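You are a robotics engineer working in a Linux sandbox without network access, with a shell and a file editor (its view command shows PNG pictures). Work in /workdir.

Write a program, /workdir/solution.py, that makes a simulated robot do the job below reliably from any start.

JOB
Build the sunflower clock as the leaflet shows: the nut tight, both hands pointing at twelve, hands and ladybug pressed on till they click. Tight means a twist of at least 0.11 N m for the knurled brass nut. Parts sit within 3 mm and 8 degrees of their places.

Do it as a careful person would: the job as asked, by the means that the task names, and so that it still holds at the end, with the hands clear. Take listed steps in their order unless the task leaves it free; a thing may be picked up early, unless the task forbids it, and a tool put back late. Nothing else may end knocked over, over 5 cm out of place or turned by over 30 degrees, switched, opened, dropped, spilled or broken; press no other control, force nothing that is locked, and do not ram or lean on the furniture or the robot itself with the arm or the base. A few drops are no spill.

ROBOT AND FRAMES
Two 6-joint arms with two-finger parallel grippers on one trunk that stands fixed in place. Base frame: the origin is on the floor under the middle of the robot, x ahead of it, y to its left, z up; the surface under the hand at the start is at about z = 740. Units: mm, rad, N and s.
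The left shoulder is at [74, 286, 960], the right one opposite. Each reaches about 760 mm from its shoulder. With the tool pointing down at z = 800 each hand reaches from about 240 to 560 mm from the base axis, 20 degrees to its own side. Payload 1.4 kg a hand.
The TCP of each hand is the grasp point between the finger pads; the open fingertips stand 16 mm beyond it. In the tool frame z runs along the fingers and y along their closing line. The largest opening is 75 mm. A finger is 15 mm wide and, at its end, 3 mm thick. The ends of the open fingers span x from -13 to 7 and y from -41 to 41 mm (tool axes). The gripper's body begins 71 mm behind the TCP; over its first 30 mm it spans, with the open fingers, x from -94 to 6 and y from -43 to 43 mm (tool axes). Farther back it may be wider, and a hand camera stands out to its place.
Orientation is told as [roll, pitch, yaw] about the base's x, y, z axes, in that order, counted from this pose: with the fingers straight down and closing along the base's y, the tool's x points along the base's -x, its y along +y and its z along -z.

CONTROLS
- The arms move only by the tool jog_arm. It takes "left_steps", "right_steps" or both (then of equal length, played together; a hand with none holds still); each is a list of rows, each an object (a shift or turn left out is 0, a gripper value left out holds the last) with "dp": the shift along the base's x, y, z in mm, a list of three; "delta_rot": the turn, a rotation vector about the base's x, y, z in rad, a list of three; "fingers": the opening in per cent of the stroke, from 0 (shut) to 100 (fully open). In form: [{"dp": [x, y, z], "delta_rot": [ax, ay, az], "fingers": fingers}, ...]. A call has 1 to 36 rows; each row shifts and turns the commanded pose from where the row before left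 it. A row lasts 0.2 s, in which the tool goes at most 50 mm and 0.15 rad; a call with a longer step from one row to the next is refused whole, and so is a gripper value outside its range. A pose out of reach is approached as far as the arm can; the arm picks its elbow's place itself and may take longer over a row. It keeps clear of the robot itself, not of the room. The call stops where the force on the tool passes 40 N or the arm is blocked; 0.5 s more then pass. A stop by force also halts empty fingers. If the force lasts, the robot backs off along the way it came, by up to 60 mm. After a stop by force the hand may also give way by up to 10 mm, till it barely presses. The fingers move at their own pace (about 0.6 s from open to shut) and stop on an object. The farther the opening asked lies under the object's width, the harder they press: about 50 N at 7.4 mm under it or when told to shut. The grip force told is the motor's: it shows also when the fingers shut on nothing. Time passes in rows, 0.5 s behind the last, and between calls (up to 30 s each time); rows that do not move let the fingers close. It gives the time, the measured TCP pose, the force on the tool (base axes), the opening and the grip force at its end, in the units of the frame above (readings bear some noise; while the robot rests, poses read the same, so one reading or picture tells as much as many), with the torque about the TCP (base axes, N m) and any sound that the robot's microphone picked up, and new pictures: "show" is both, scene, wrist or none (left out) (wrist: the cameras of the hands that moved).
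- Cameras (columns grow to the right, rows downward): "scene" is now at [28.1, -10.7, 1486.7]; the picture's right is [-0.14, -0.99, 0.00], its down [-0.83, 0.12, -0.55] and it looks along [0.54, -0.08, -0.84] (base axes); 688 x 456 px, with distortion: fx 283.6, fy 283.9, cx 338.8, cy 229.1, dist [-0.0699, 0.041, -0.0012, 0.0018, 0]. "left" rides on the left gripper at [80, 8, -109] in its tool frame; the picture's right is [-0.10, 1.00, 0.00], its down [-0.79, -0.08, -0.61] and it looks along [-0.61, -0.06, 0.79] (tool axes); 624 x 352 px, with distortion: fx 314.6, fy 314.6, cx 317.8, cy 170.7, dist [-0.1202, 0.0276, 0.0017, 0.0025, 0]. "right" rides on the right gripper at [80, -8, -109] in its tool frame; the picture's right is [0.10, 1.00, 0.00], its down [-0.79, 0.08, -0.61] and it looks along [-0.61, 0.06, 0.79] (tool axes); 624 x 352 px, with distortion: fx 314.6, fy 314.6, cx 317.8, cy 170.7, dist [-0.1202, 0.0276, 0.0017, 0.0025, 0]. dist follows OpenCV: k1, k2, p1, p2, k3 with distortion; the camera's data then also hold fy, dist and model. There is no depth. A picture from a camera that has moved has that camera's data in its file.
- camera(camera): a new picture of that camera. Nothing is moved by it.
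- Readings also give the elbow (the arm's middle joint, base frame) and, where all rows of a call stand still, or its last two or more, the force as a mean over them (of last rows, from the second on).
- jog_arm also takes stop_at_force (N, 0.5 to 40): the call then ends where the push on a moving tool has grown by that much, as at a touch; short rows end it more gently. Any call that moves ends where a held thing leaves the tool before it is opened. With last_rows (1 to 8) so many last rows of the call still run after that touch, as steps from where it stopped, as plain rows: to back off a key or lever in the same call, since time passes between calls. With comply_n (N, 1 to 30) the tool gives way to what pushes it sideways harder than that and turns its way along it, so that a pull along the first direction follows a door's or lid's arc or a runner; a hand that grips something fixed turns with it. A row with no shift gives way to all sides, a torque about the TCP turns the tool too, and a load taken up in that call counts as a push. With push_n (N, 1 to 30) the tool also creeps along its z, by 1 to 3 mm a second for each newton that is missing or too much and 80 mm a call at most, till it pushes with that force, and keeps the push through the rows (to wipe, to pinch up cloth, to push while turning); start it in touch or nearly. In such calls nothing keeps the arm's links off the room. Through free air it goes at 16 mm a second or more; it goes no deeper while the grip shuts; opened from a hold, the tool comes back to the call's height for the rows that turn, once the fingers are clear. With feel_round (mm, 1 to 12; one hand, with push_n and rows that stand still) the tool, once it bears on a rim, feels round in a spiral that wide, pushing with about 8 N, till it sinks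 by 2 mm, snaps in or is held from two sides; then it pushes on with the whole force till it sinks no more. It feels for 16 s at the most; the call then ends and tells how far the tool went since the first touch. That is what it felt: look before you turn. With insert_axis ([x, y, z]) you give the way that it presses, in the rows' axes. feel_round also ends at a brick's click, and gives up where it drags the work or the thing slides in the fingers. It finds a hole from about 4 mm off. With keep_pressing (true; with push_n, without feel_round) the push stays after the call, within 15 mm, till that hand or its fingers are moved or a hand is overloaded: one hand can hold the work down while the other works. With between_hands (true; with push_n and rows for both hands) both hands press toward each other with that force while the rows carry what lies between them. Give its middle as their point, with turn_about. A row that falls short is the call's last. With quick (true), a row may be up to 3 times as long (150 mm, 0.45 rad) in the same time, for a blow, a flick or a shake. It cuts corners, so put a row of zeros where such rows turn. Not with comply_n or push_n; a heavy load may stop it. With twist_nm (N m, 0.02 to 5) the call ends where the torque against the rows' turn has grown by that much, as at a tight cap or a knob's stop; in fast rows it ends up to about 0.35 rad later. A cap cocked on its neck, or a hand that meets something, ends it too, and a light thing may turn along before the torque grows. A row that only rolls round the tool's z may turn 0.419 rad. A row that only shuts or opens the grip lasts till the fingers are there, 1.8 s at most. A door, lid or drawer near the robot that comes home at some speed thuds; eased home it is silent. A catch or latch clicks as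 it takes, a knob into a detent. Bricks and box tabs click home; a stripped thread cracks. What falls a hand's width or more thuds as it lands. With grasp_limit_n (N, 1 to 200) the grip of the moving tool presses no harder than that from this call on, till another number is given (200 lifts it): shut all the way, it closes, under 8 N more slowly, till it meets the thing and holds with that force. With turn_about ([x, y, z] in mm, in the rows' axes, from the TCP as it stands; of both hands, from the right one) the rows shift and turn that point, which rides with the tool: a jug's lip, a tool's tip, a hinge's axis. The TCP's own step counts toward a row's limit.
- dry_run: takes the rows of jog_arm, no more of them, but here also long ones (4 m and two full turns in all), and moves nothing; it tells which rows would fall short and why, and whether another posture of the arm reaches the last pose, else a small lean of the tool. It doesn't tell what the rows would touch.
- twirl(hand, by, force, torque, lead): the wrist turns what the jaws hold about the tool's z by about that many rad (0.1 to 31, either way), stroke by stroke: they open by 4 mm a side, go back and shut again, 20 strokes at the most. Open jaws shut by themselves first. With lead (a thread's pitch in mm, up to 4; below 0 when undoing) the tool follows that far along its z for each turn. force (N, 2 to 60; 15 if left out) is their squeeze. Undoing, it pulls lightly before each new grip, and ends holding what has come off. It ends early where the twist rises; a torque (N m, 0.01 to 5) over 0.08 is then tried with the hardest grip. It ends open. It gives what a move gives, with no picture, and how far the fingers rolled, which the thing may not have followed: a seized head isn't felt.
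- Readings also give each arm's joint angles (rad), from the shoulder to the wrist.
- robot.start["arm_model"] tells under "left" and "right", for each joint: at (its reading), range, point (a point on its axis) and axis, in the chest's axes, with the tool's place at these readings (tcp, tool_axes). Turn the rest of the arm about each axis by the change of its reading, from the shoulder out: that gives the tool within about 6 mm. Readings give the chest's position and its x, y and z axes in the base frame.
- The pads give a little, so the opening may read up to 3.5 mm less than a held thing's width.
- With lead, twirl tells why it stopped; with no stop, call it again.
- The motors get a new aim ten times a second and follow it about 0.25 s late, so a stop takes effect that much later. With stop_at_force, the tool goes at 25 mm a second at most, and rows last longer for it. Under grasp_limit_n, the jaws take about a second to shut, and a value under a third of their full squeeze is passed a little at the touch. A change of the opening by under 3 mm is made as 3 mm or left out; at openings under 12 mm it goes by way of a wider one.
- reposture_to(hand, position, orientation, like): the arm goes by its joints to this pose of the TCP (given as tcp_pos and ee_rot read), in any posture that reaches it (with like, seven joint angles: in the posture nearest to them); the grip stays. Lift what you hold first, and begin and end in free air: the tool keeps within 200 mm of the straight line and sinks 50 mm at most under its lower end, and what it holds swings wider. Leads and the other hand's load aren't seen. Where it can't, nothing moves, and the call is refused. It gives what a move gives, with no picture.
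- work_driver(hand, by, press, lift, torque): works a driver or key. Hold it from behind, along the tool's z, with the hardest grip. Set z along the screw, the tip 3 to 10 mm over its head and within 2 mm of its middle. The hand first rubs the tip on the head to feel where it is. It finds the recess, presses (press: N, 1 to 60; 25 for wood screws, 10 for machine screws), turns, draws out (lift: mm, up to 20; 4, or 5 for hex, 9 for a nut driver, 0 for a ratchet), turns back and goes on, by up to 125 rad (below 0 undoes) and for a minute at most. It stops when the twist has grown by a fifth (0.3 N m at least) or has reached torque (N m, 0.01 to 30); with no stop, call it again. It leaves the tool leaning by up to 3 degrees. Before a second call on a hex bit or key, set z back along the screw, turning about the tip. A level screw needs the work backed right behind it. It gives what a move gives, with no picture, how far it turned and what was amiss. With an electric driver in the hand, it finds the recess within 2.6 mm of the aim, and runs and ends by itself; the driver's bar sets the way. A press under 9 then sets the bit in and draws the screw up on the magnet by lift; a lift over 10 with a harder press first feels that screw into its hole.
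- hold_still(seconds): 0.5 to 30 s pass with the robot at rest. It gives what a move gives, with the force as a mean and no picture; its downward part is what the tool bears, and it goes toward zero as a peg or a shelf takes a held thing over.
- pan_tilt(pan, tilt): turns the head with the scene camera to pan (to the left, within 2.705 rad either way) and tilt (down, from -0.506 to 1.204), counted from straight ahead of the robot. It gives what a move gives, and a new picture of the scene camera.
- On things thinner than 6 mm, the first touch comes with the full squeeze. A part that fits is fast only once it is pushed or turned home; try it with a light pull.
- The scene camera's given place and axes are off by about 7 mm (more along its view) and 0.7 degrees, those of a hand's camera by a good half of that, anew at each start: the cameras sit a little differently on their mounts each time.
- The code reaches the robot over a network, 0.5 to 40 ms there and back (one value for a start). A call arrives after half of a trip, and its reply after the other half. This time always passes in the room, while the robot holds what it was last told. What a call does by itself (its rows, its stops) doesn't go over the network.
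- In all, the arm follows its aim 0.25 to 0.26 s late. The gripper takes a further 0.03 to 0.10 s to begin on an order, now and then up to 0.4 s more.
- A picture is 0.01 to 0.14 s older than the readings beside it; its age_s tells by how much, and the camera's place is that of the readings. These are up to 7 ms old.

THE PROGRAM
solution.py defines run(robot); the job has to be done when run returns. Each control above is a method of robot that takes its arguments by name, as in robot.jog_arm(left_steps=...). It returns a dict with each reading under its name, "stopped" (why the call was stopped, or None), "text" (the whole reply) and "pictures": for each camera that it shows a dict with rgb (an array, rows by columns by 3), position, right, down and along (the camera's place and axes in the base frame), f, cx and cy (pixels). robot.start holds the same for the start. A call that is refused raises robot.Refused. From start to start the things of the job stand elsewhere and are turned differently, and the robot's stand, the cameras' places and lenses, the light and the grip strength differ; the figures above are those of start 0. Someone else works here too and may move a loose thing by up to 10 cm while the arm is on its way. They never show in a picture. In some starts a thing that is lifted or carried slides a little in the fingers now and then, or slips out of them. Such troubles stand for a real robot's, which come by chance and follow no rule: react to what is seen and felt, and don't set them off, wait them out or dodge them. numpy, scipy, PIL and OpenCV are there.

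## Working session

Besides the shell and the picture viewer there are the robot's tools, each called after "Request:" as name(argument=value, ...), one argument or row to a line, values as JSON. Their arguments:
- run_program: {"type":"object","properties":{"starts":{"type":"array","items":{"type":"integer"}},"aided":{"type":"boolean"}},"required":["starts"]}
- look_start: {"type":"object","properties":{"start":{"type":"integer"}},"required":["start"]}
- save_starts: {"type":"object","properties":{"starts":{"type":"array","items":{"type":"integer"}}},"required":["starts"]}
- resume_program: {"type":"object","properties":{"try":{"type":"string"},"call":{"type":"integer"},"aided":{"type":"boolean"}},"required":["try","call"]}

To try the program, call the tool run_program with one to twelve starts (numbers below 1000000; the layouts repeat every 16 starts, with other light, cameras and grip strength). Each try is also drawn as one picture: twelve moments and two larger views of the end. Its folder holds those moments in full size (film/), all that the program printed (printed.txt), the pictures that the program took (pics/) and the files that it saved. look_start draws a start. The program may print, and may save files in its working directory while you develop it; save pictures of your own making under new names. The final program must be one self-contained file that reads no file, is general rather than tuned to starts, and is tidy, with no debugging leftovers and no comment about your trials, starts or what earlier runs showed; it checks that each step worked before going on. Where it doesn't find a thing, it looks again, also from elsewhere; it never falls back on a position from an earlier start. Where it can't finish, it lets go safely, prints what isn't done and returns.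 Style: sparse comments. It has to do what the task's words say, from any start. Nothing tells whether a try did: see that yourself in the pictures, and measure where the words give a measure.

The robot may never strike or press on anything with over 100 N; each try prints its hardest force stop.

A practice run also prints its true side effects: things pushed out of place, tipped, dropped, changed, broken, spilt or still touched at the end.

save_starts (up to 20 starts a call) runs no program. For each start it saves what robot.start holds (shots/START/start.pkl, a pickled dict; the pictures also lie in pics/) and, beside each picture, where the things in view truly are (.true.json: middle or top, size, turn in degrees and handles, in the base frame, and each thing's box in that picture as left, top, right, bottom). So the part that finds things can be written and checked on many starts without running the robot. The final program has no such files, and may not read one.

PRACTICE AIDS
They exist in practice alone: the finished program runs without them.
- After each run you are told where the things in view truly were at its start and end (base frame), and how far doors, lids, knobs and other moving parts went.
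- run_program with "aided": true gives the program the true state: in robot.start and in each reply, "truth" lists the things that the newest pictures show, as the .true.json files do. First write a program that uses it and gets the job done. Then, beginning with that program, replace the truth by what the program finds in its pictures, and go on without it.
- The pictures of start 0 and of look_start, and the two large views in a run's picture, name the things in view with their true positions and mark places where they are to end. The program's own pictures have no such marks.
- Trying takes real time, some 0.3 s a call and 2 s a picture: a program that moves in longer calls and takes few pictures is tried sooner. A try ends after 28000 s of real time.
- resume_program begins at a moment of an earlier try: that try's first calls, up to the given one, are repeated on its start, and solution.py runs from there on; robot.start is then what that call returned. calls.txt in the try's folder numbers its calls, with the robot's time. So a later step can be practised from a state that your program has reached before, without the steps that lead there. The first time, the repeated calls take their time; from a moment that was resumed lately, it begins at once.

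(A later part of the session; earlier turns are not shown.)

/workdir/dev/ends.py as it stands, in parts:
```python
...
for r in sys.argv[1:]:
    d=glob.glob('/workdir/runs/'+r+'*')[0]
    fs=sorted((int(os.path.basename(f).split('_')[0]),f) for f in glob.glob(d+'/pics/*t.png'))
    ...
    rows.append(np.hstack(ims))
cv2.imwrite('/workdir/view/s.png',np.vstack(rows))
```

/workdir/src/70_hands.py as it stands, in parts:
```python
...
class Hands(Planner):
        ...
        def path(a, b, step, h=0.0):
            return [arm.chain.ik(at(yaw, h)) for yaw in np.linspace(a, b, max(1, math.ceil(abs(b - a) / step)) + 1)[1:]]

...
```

View /workdir/view/e1.png

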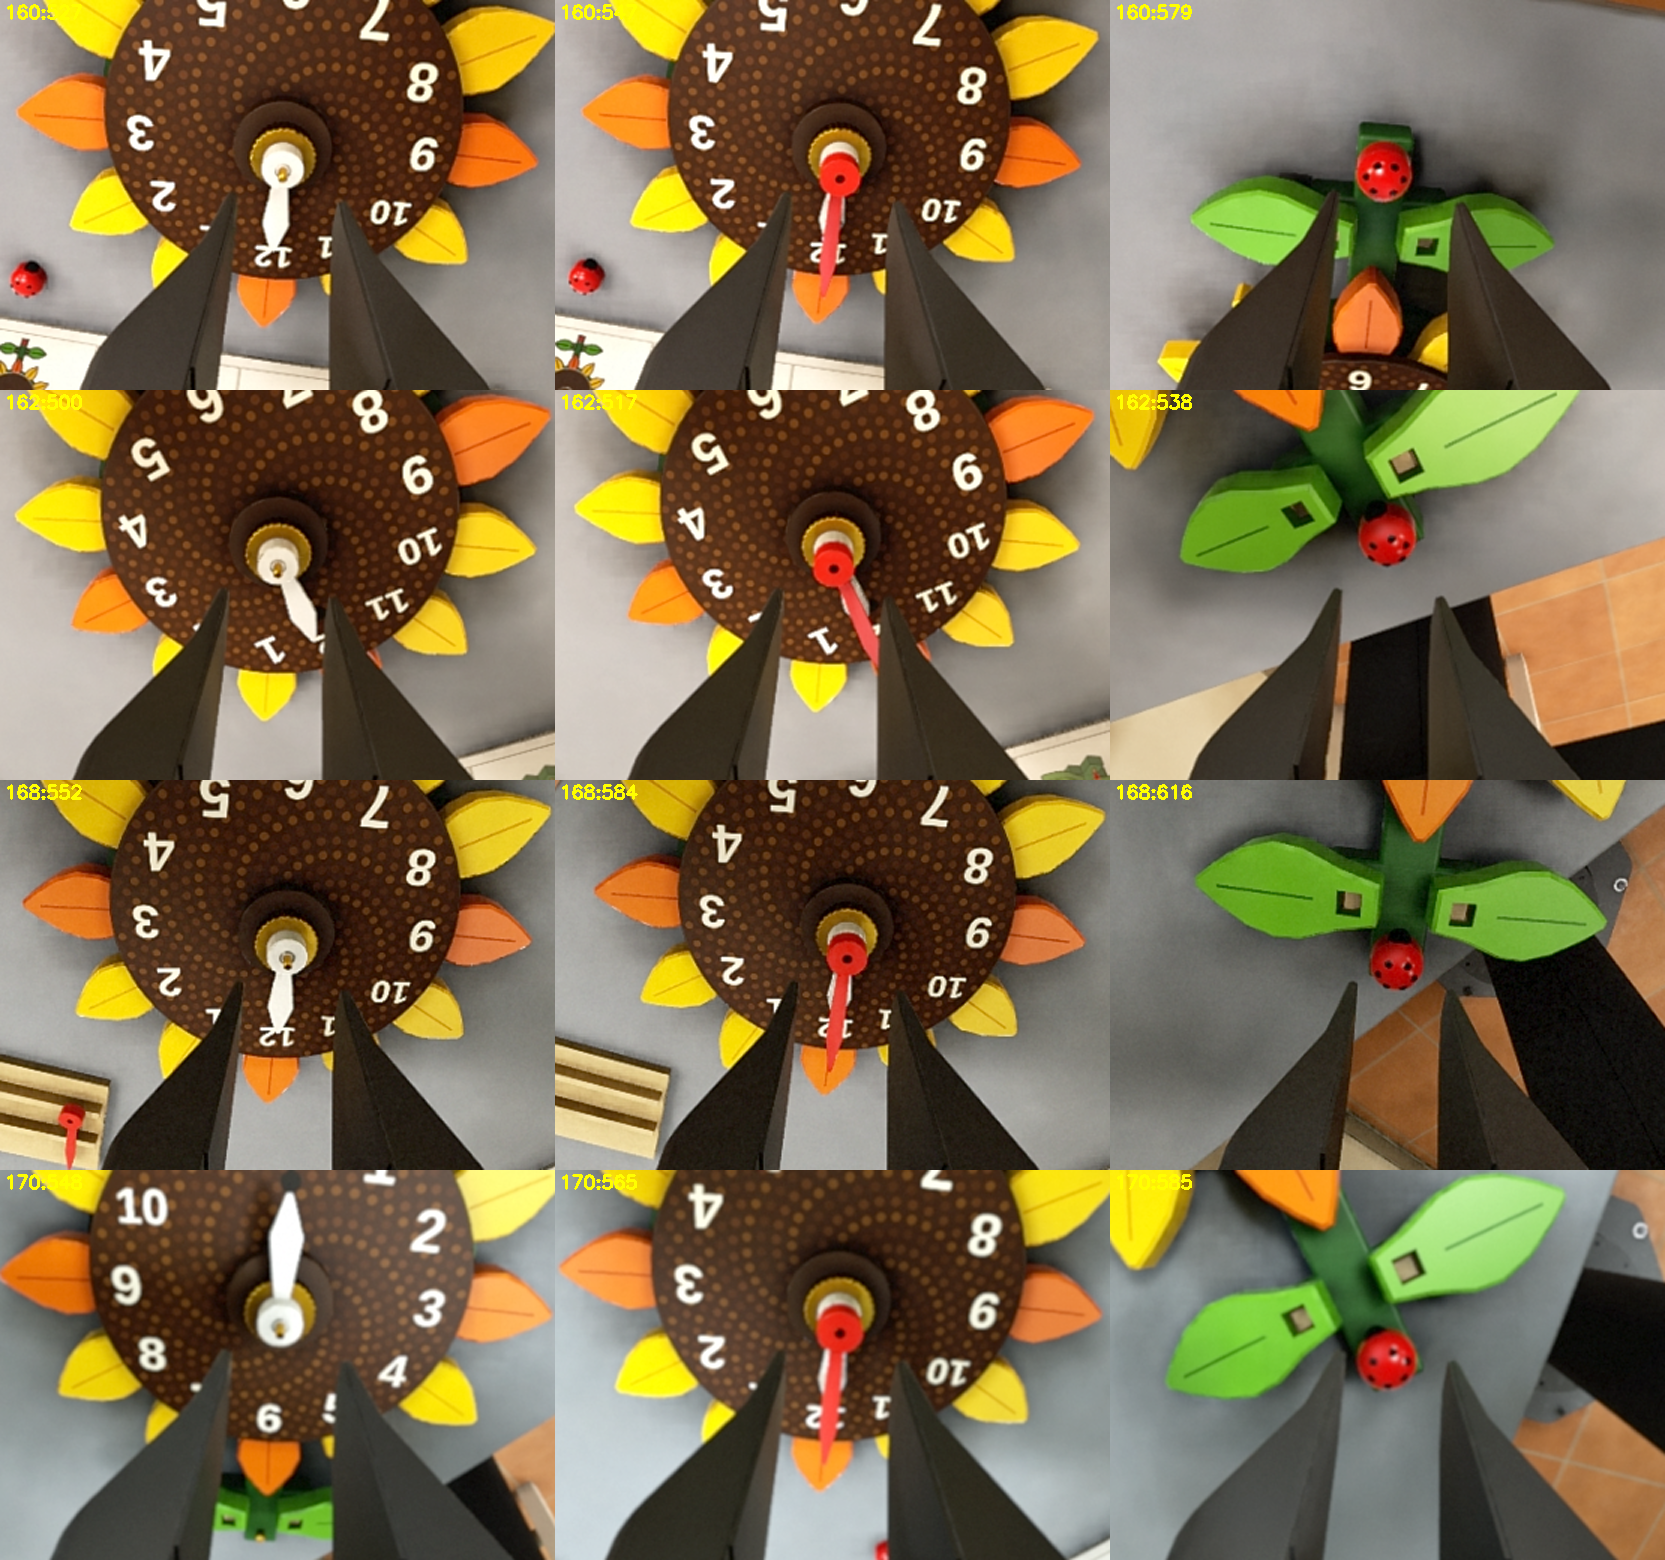

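View /workdir/view/e2.png

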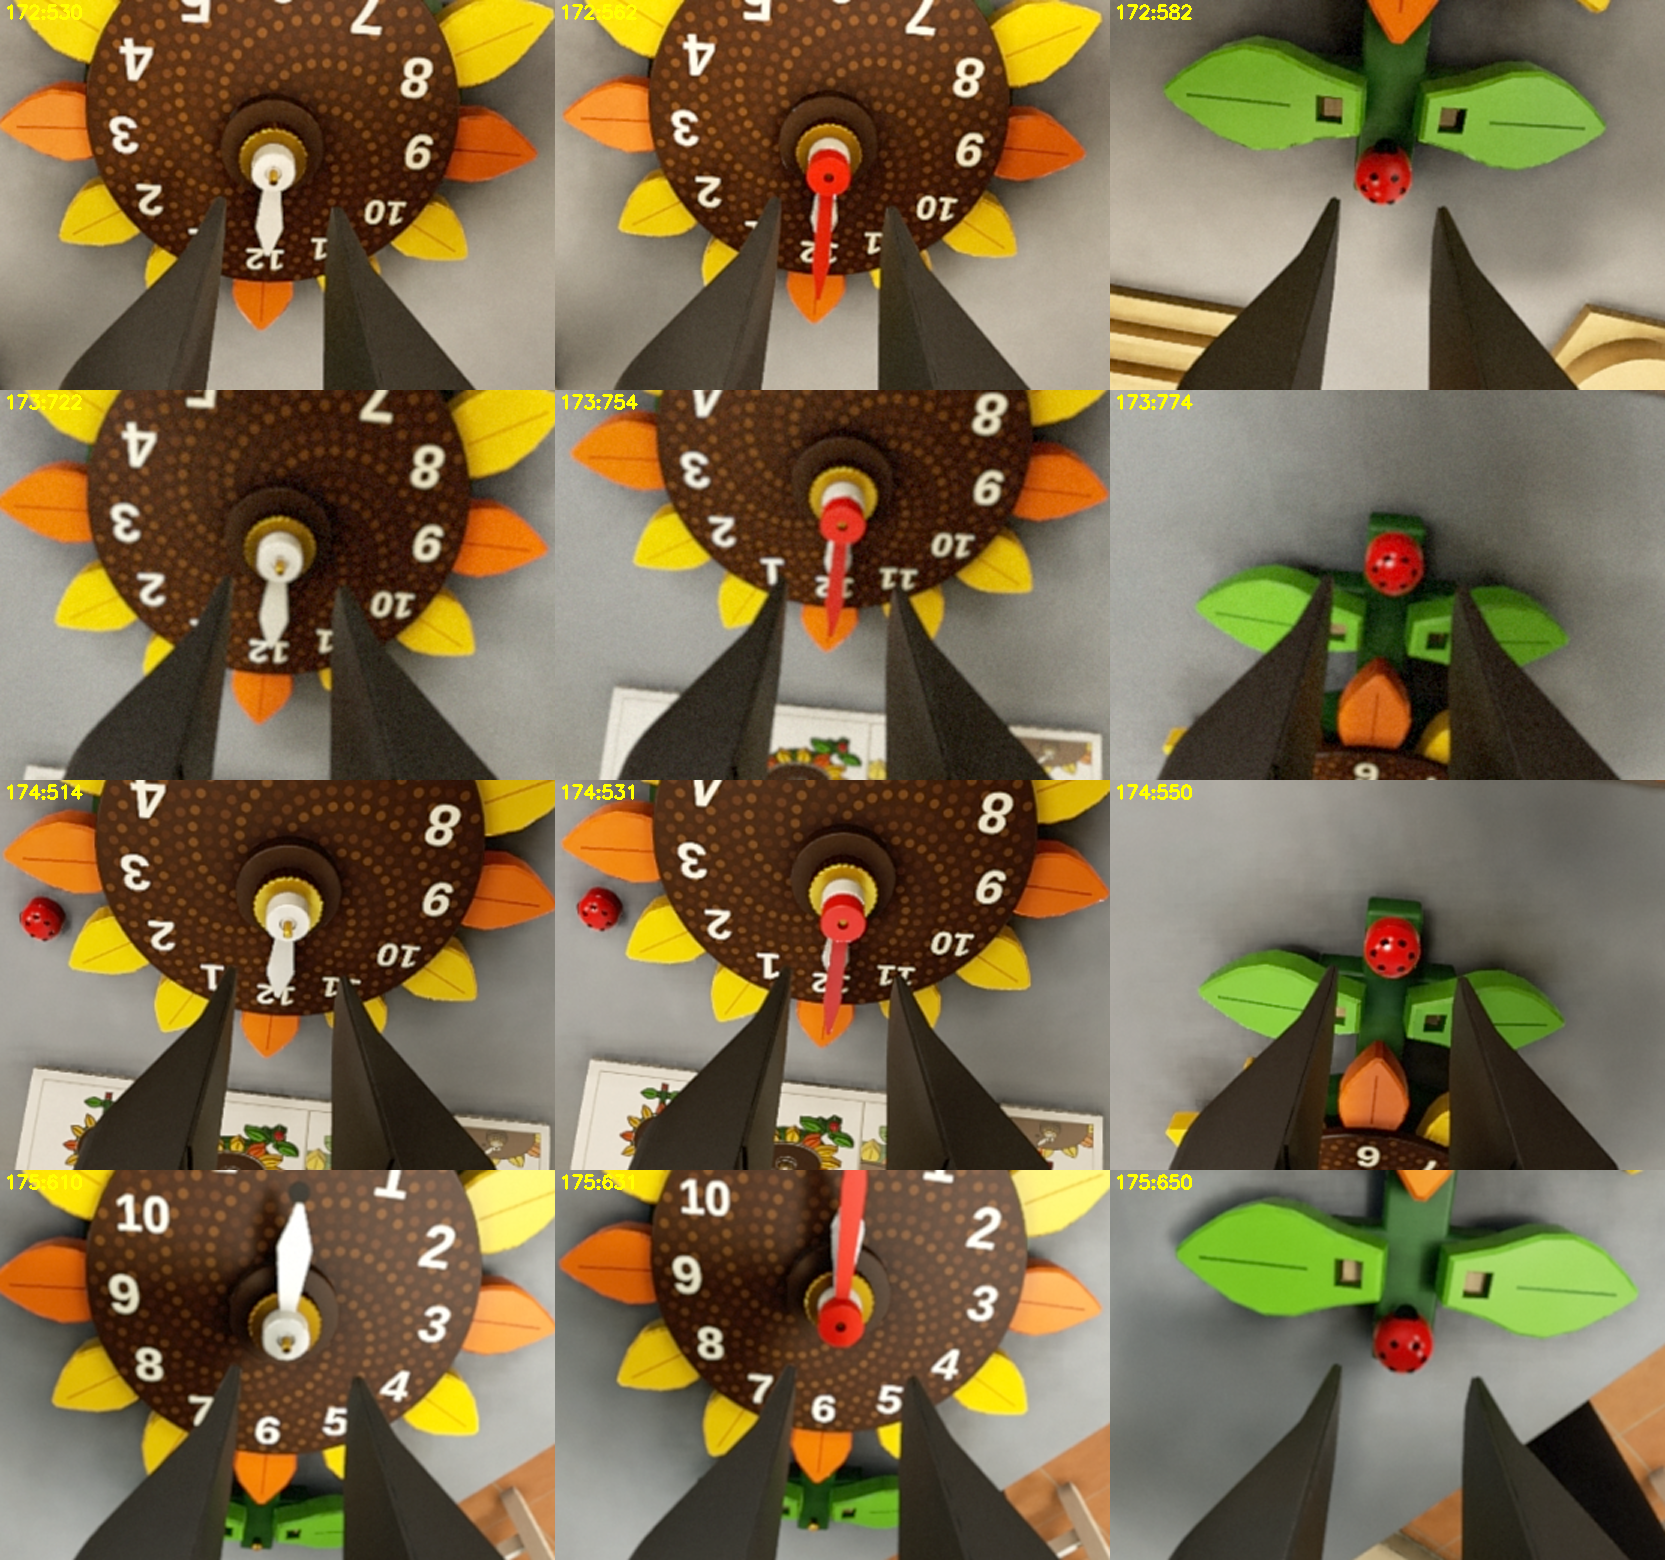

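View /workdir/view/e3.png

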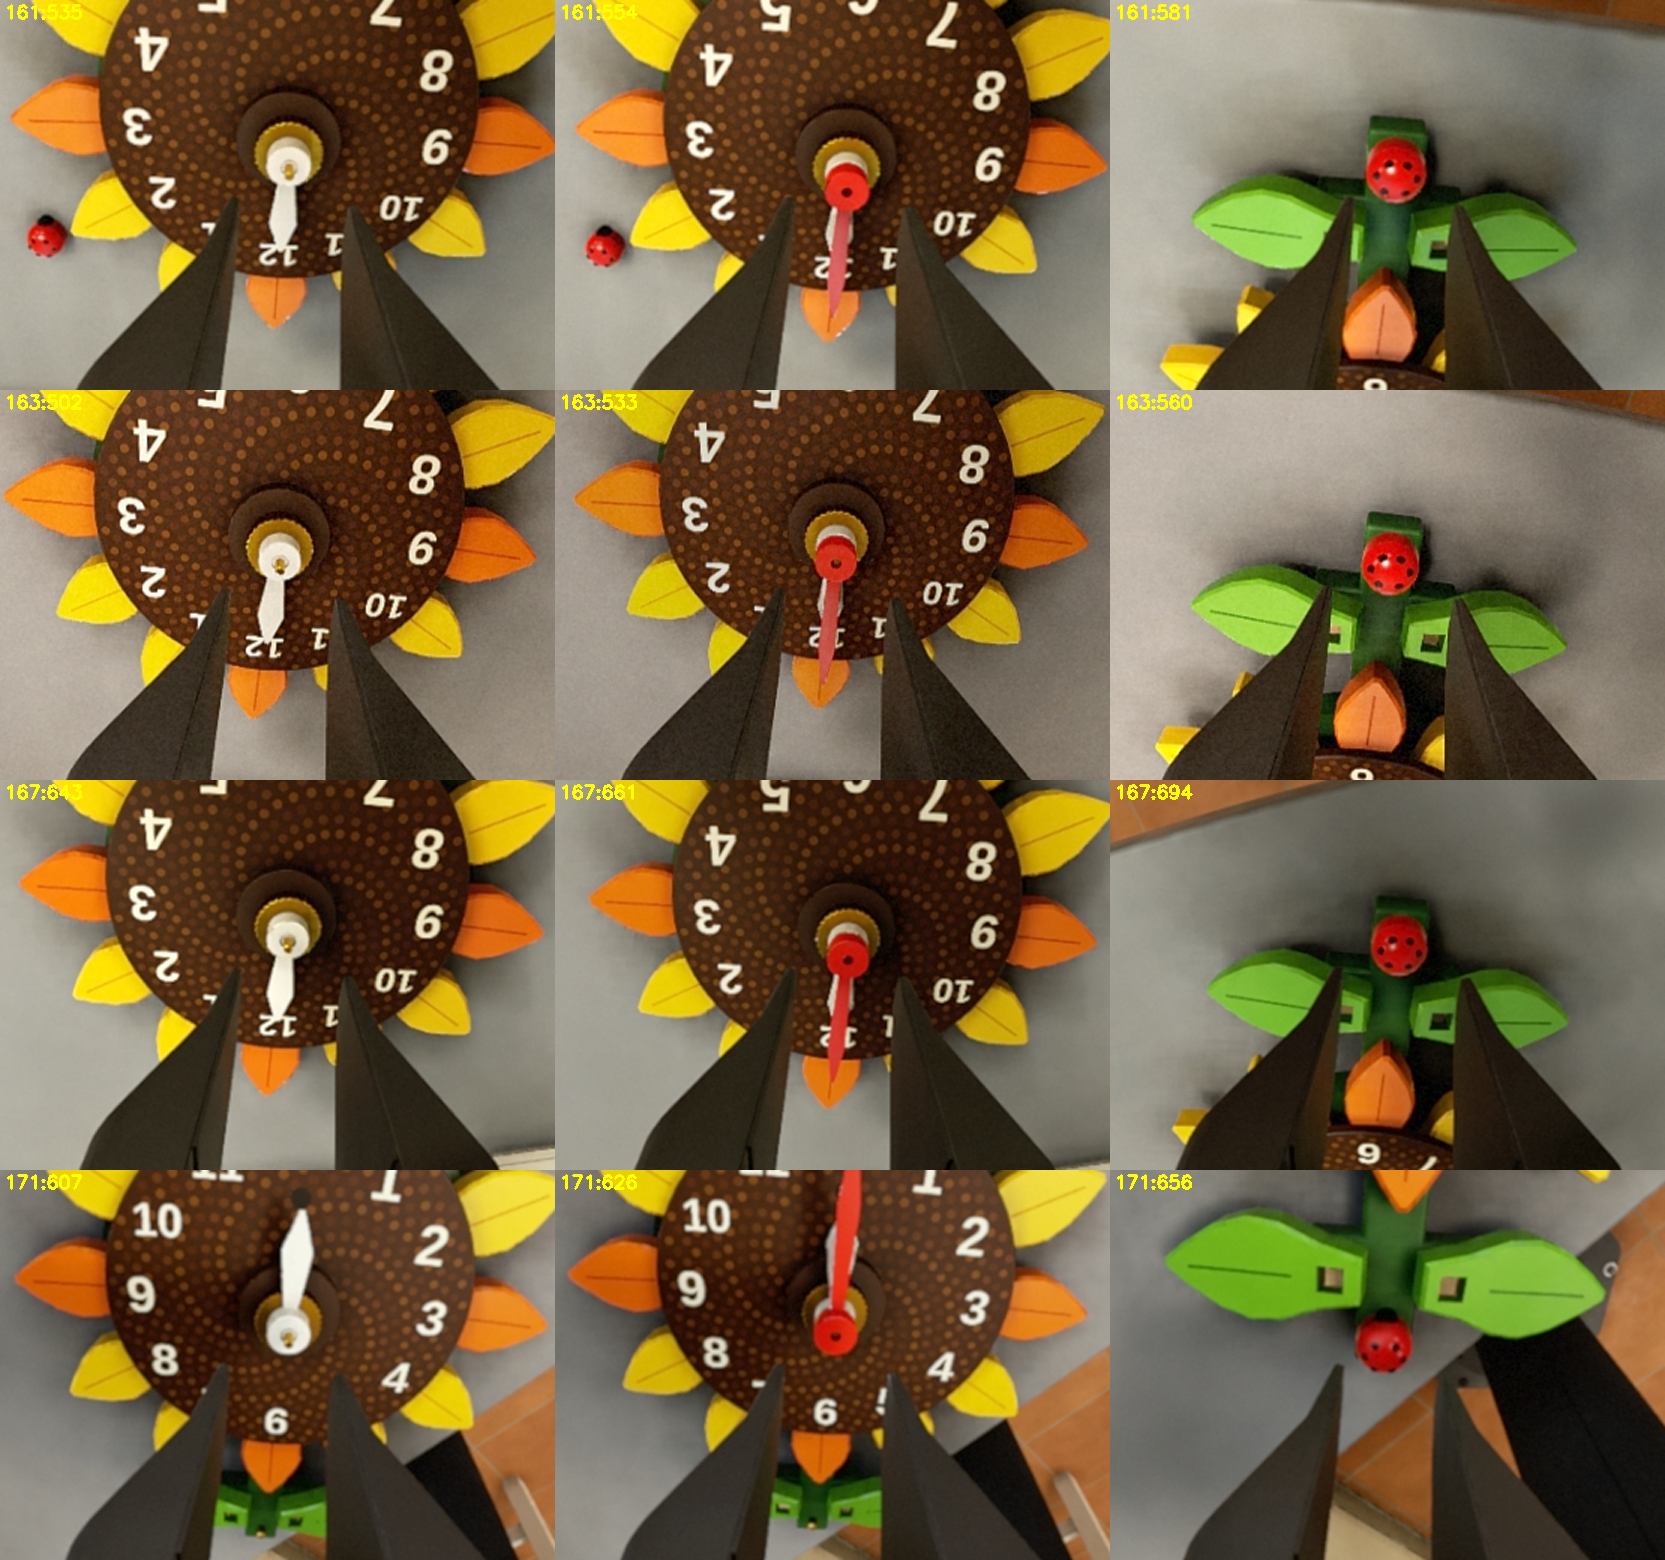

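```bash
cd /workdir && cat > dev/m49.py <<'E'
import numpy as np,math
D={
160:"410 -201 -90|o 459 -113 90,y 503 -278 -60,y 536 -246 -30,o 459 -290 -90,y 382 -246 -150,y 503 -124 61,o 370 -201 -180,y 415 -124 120,y 536 -156 30,o 548 -201 0,y 383 -156 149,y 415 -278 -120,d 459 -202 -89,l 314 -244 -90,l 314 -158 90",
162:"410 -100 -90|d 459 -100 -91,o 370 -99 180,y 415 -177 -120,y 415 -23 120,o 460 -11 90,y 504 -23 60,y 382 -144 -150,o 548 -101 0,y 536 -56 29,y 383 -55 150,o 459 -189 -90,y 503 -178 -61,y 536 -145 -30,d 459 -100 -90,l 315 -143 -90",
168:"429 -102 -140|d 460 -140 -140,o 403 -72 132,y 430 -223 -110,y 476 -227 -80,o 392 -196 -140,y 548 -124 10,y 445 -52 100,o 528 -82 40,y 491 -56 70,y 373 -154 -171,o 518 -207 -50,y 377 -109 160,y 544 -170 -21,d 460 -140 -138,l 400 -1 40",
170:"418 -86 -139|o 382 -181 -140,y 534 -153 -20,y 434 -36 100,o 517 -65 41,y 537 -107 10,y 363 -139 -170,o 508 -190 -48,y 480 -39 70,y 366 -94 161,o 391 -56 133,y 466 -211 -80,y 420 -207 -110,d 450 -124 -140,l 388 15 41,l 323 -42 -139",
172:"457 -155 -5|d 461 -106 -6,o 453 -195 -95,y 410 -179 -125,y 534 -157 -35,o 373 -98 175,y 498 -186 -65,y 541 -68 25,o 549 -113 -5,y 423 -26 115,y 380 -143 -155,o 468 -18 85,y 388 -55 145,y 512 -33 56,d 461 -106 -5,l 406 -247 175",
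173:"461 -134 -90|d 510 -135 -90,o 421 -134 180,y 554 -212 -61,y 555 -57 61,o 511 -46 90,y 434 -90 150,y 433 -178 -151,o 510 -223 -91,y 587 -179 -31,y 465 -211 -121,o 599 -135 -1,y 466 -58 120,y 588 -90 30,d 510 -135 -89,l 365 -177 -90",
174:"460 -152 -90|d 509 -152 -91,o 509 -241 -90,y 464 -229 -119,y 432 -196 -150,o 509 -63 90,y 586 -108 30,y 465 -75 120,o 420 -152 180,y 553 -75 62,y 553 -229 -60,o 598 -152 -1,y 432 -107 150,y 585 -197 -30,d 508 -152 -90,l 364 -195 -90",
175:"486 -196 -141|d 517 -234 -142,o 447 -289 -142,y 530 -322 -82,y 605 -220 9,o 462 -165 128,y 600 -266 -22,y 429 -247 -172,o 572 -304 -52,y 434 -201 158,y 549 -152 69,o 586 -179 39,y 504 -146 99,y 485 -317 -112,d 517 -234 -142,l 393 -148 -141",
161:"396 -196 -90|d 445 -196 -92,o 444 -285 -91,y 522 -242 -31,y 400 -273 -121,o 445 -108 90,y 488 -274 -61,y 367 -240 -151,o 356 -195 179,y 522 -152 30,y 402 -119 119,o 534 -197 -1,y 369 -151 149,y 490 -120 60,d 445 -197 -91,l 300 -238 -90",
163:"404 -209 -90|d 454 -209 -90,o 453 -120 90,y 375 -165 150,y 498 -285 -60,o 453 -297 -90,y 376 -253 -150,y 409 -132 119,o 542 -208 0,y 409 -286 -120,y 530 -164 30,o 364 -209 180,y 497 -131 60,y 530 -253 -30,d 453 -209 -89,l 309 -253 -90",
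167:"445 -125 -109|d 491 -141 -109,o 407 -113 161,y 509 -228 -79,y 550 -207 -48,o 520 -57 71,y 474 -54 101,y 404 -159 -169,o 575 -169 -18,y 578 -123 12,y 433 -74 131,o 463 -225 -108,y 558 -82 41,y 425 -200 -139,d 491 -142 -106,l 340 -136 -109",
171:"435 -121 -141|d 466 -159 -142,o 409 -91 130,y 480 -247 -81,y 452 -71 99,o 397 -215 -141,y 497 -76 69,y 378 -173 -171,o 534 -103 39,y 548 -191 -21,y 383 -127 159,o 521 -228 -51,y 434 -242 -111,y 553 -146 9,d 465 -159 -140,l 341 -74 -141"}
def check(D):
  for s,t in D.items():
    b,ps=t.split('|');x,y,a=map(float,b.split());h=a+90;u=np.exp(1j*math.radians(h));c=x+1j*y+49*u;dp=da=0;hours=set()
    for p in ps.split(','):
        k,X,Y,A=p.split();q=(float(X)+1j*float(Y)-c)/u;A=float(A)-h
        if k=='d': g,ga=0,-90
        elif k=='l': g,ga=-145+43j*np.sign(q.imag),90*np.sign(q.imag)
        else:
            n=round(np.angle(q)/math.pi*6)%12;assert (n%3==0)==(k=='o');hours.add(n);g,ga=89*np.exp(1j*n*math.pi/6),30*n
        dp=max(dp,abs(q-g));da=max(da,abs((A-ga+180)%360-180))
    print(s,'petals',len(hours),'worst %.1f mm %.0f deg'%(dp,da))
if __name__=='__main__': check(D)
E
python dev/m49.py; for s in 163 167 170 171 173 175; do echo $s: $(ls runs/049_start$s/pics | grep 'scene.png' | tr '\n' ' '); done
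```

```text
160 petals 12 worst 1.2 mm 1 deg
162 petals 12 worst 1.2 mm 1 deg
168 petals 12 worst 1.0 mm 2 deg
170 petals 12 worst 1.3 mm 2 deg
172 petals 12 worst 1.3 mm 1 deg
173 petals 12 worst 1.4 mm 1 deg
174 petals 12 worst 1.2 mm 2 deg
175 petals 12 worst 1.3 mm 1 deg
161 petals 12 worst 1.8 mm 2 deg
163 petals 12 worst 1.4 mm 1 deg
167 petals 12 worst 1.6 mm 3 deg
171 petals 12 worst 1.4 mm 1 deg
163: 000_scene.png 004_scene.png 006_scene.png 042_scene.png
167: 000_scene.png 004_scene.png 006_scene.png 142_scene.png 356_scene.png 480_scene.png
170: 000_scene.png 003_scene.png 005_scene.png 006_scene.png 207_scene.png 208_scene.png
171: 000_scene.png 004_scene.png 006_scene.png 007_scene.png 008_scene.png 416_scene.png 424_scene.png 432_scene.png 433_scene.png 434_scene.png 435_scene.png
173: 000_scene.png 004_scene.png 006_scene.png 069_scene.png 070_scene.png 071_scene.png 072_scene.png 082_scene.png
175: 000_scene.png 004_scene.png 006_scene.png
```

```bash
cd /workdir && cat > dev/sheet.py <<'E'
# sheet.py RUN:a-b ... [cols]
import sys,glob,os,cv2,numpy as np
ims=[];cols=4
for spec in sys.argv[1:]:
    if ':' not in spec: cols=int(spec);continue
    r,ab=spec.split(':');d=glob.glob('/workdir/runs/'+r+'*')[0]
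    for part in ab.split(','):
        a,b=(list(map(int,part.split('-')))*2)[:2]
        for f in sorted(glob.glob(d+'/pics/*.png')):
            n=int(os.path.basename(f).split('_')[0])
            if a<=n<=b:
                im=cv2.resize(cv2.imread(f),(468,264),interpolation=cv2.INTER_AREA);im=(255*(im/255.)**.8).astype(np.uint8)
                cv2.putText(im,r[-3:]+':'+os.path.basename(f)[:-4],(4,18),0,.6,(255,255,0),2);ims.append(im)
while len(ims)%cols: ims.append(np.zeros_like(ims[0]))
cv2.imwrite('/workdir/view/s.png',np.vstack([np.hstack(ims[k:k+cols]) for k in range(0,len(ims),cols)]));print(len(ims))
E
python dev/sheet.py 049_start171:403-446 && cp view/s.png view/e1.png; python dev/sheet.py 049_start167:130-146,346-360,466-484 && cp view/s.png view/e2.png;  python dev/sheet.py 049_start173:60-84 049_start163:36-44 049_start170:200-210 && cp view/s.png view/e3.png
```

```text
28
24
20
```

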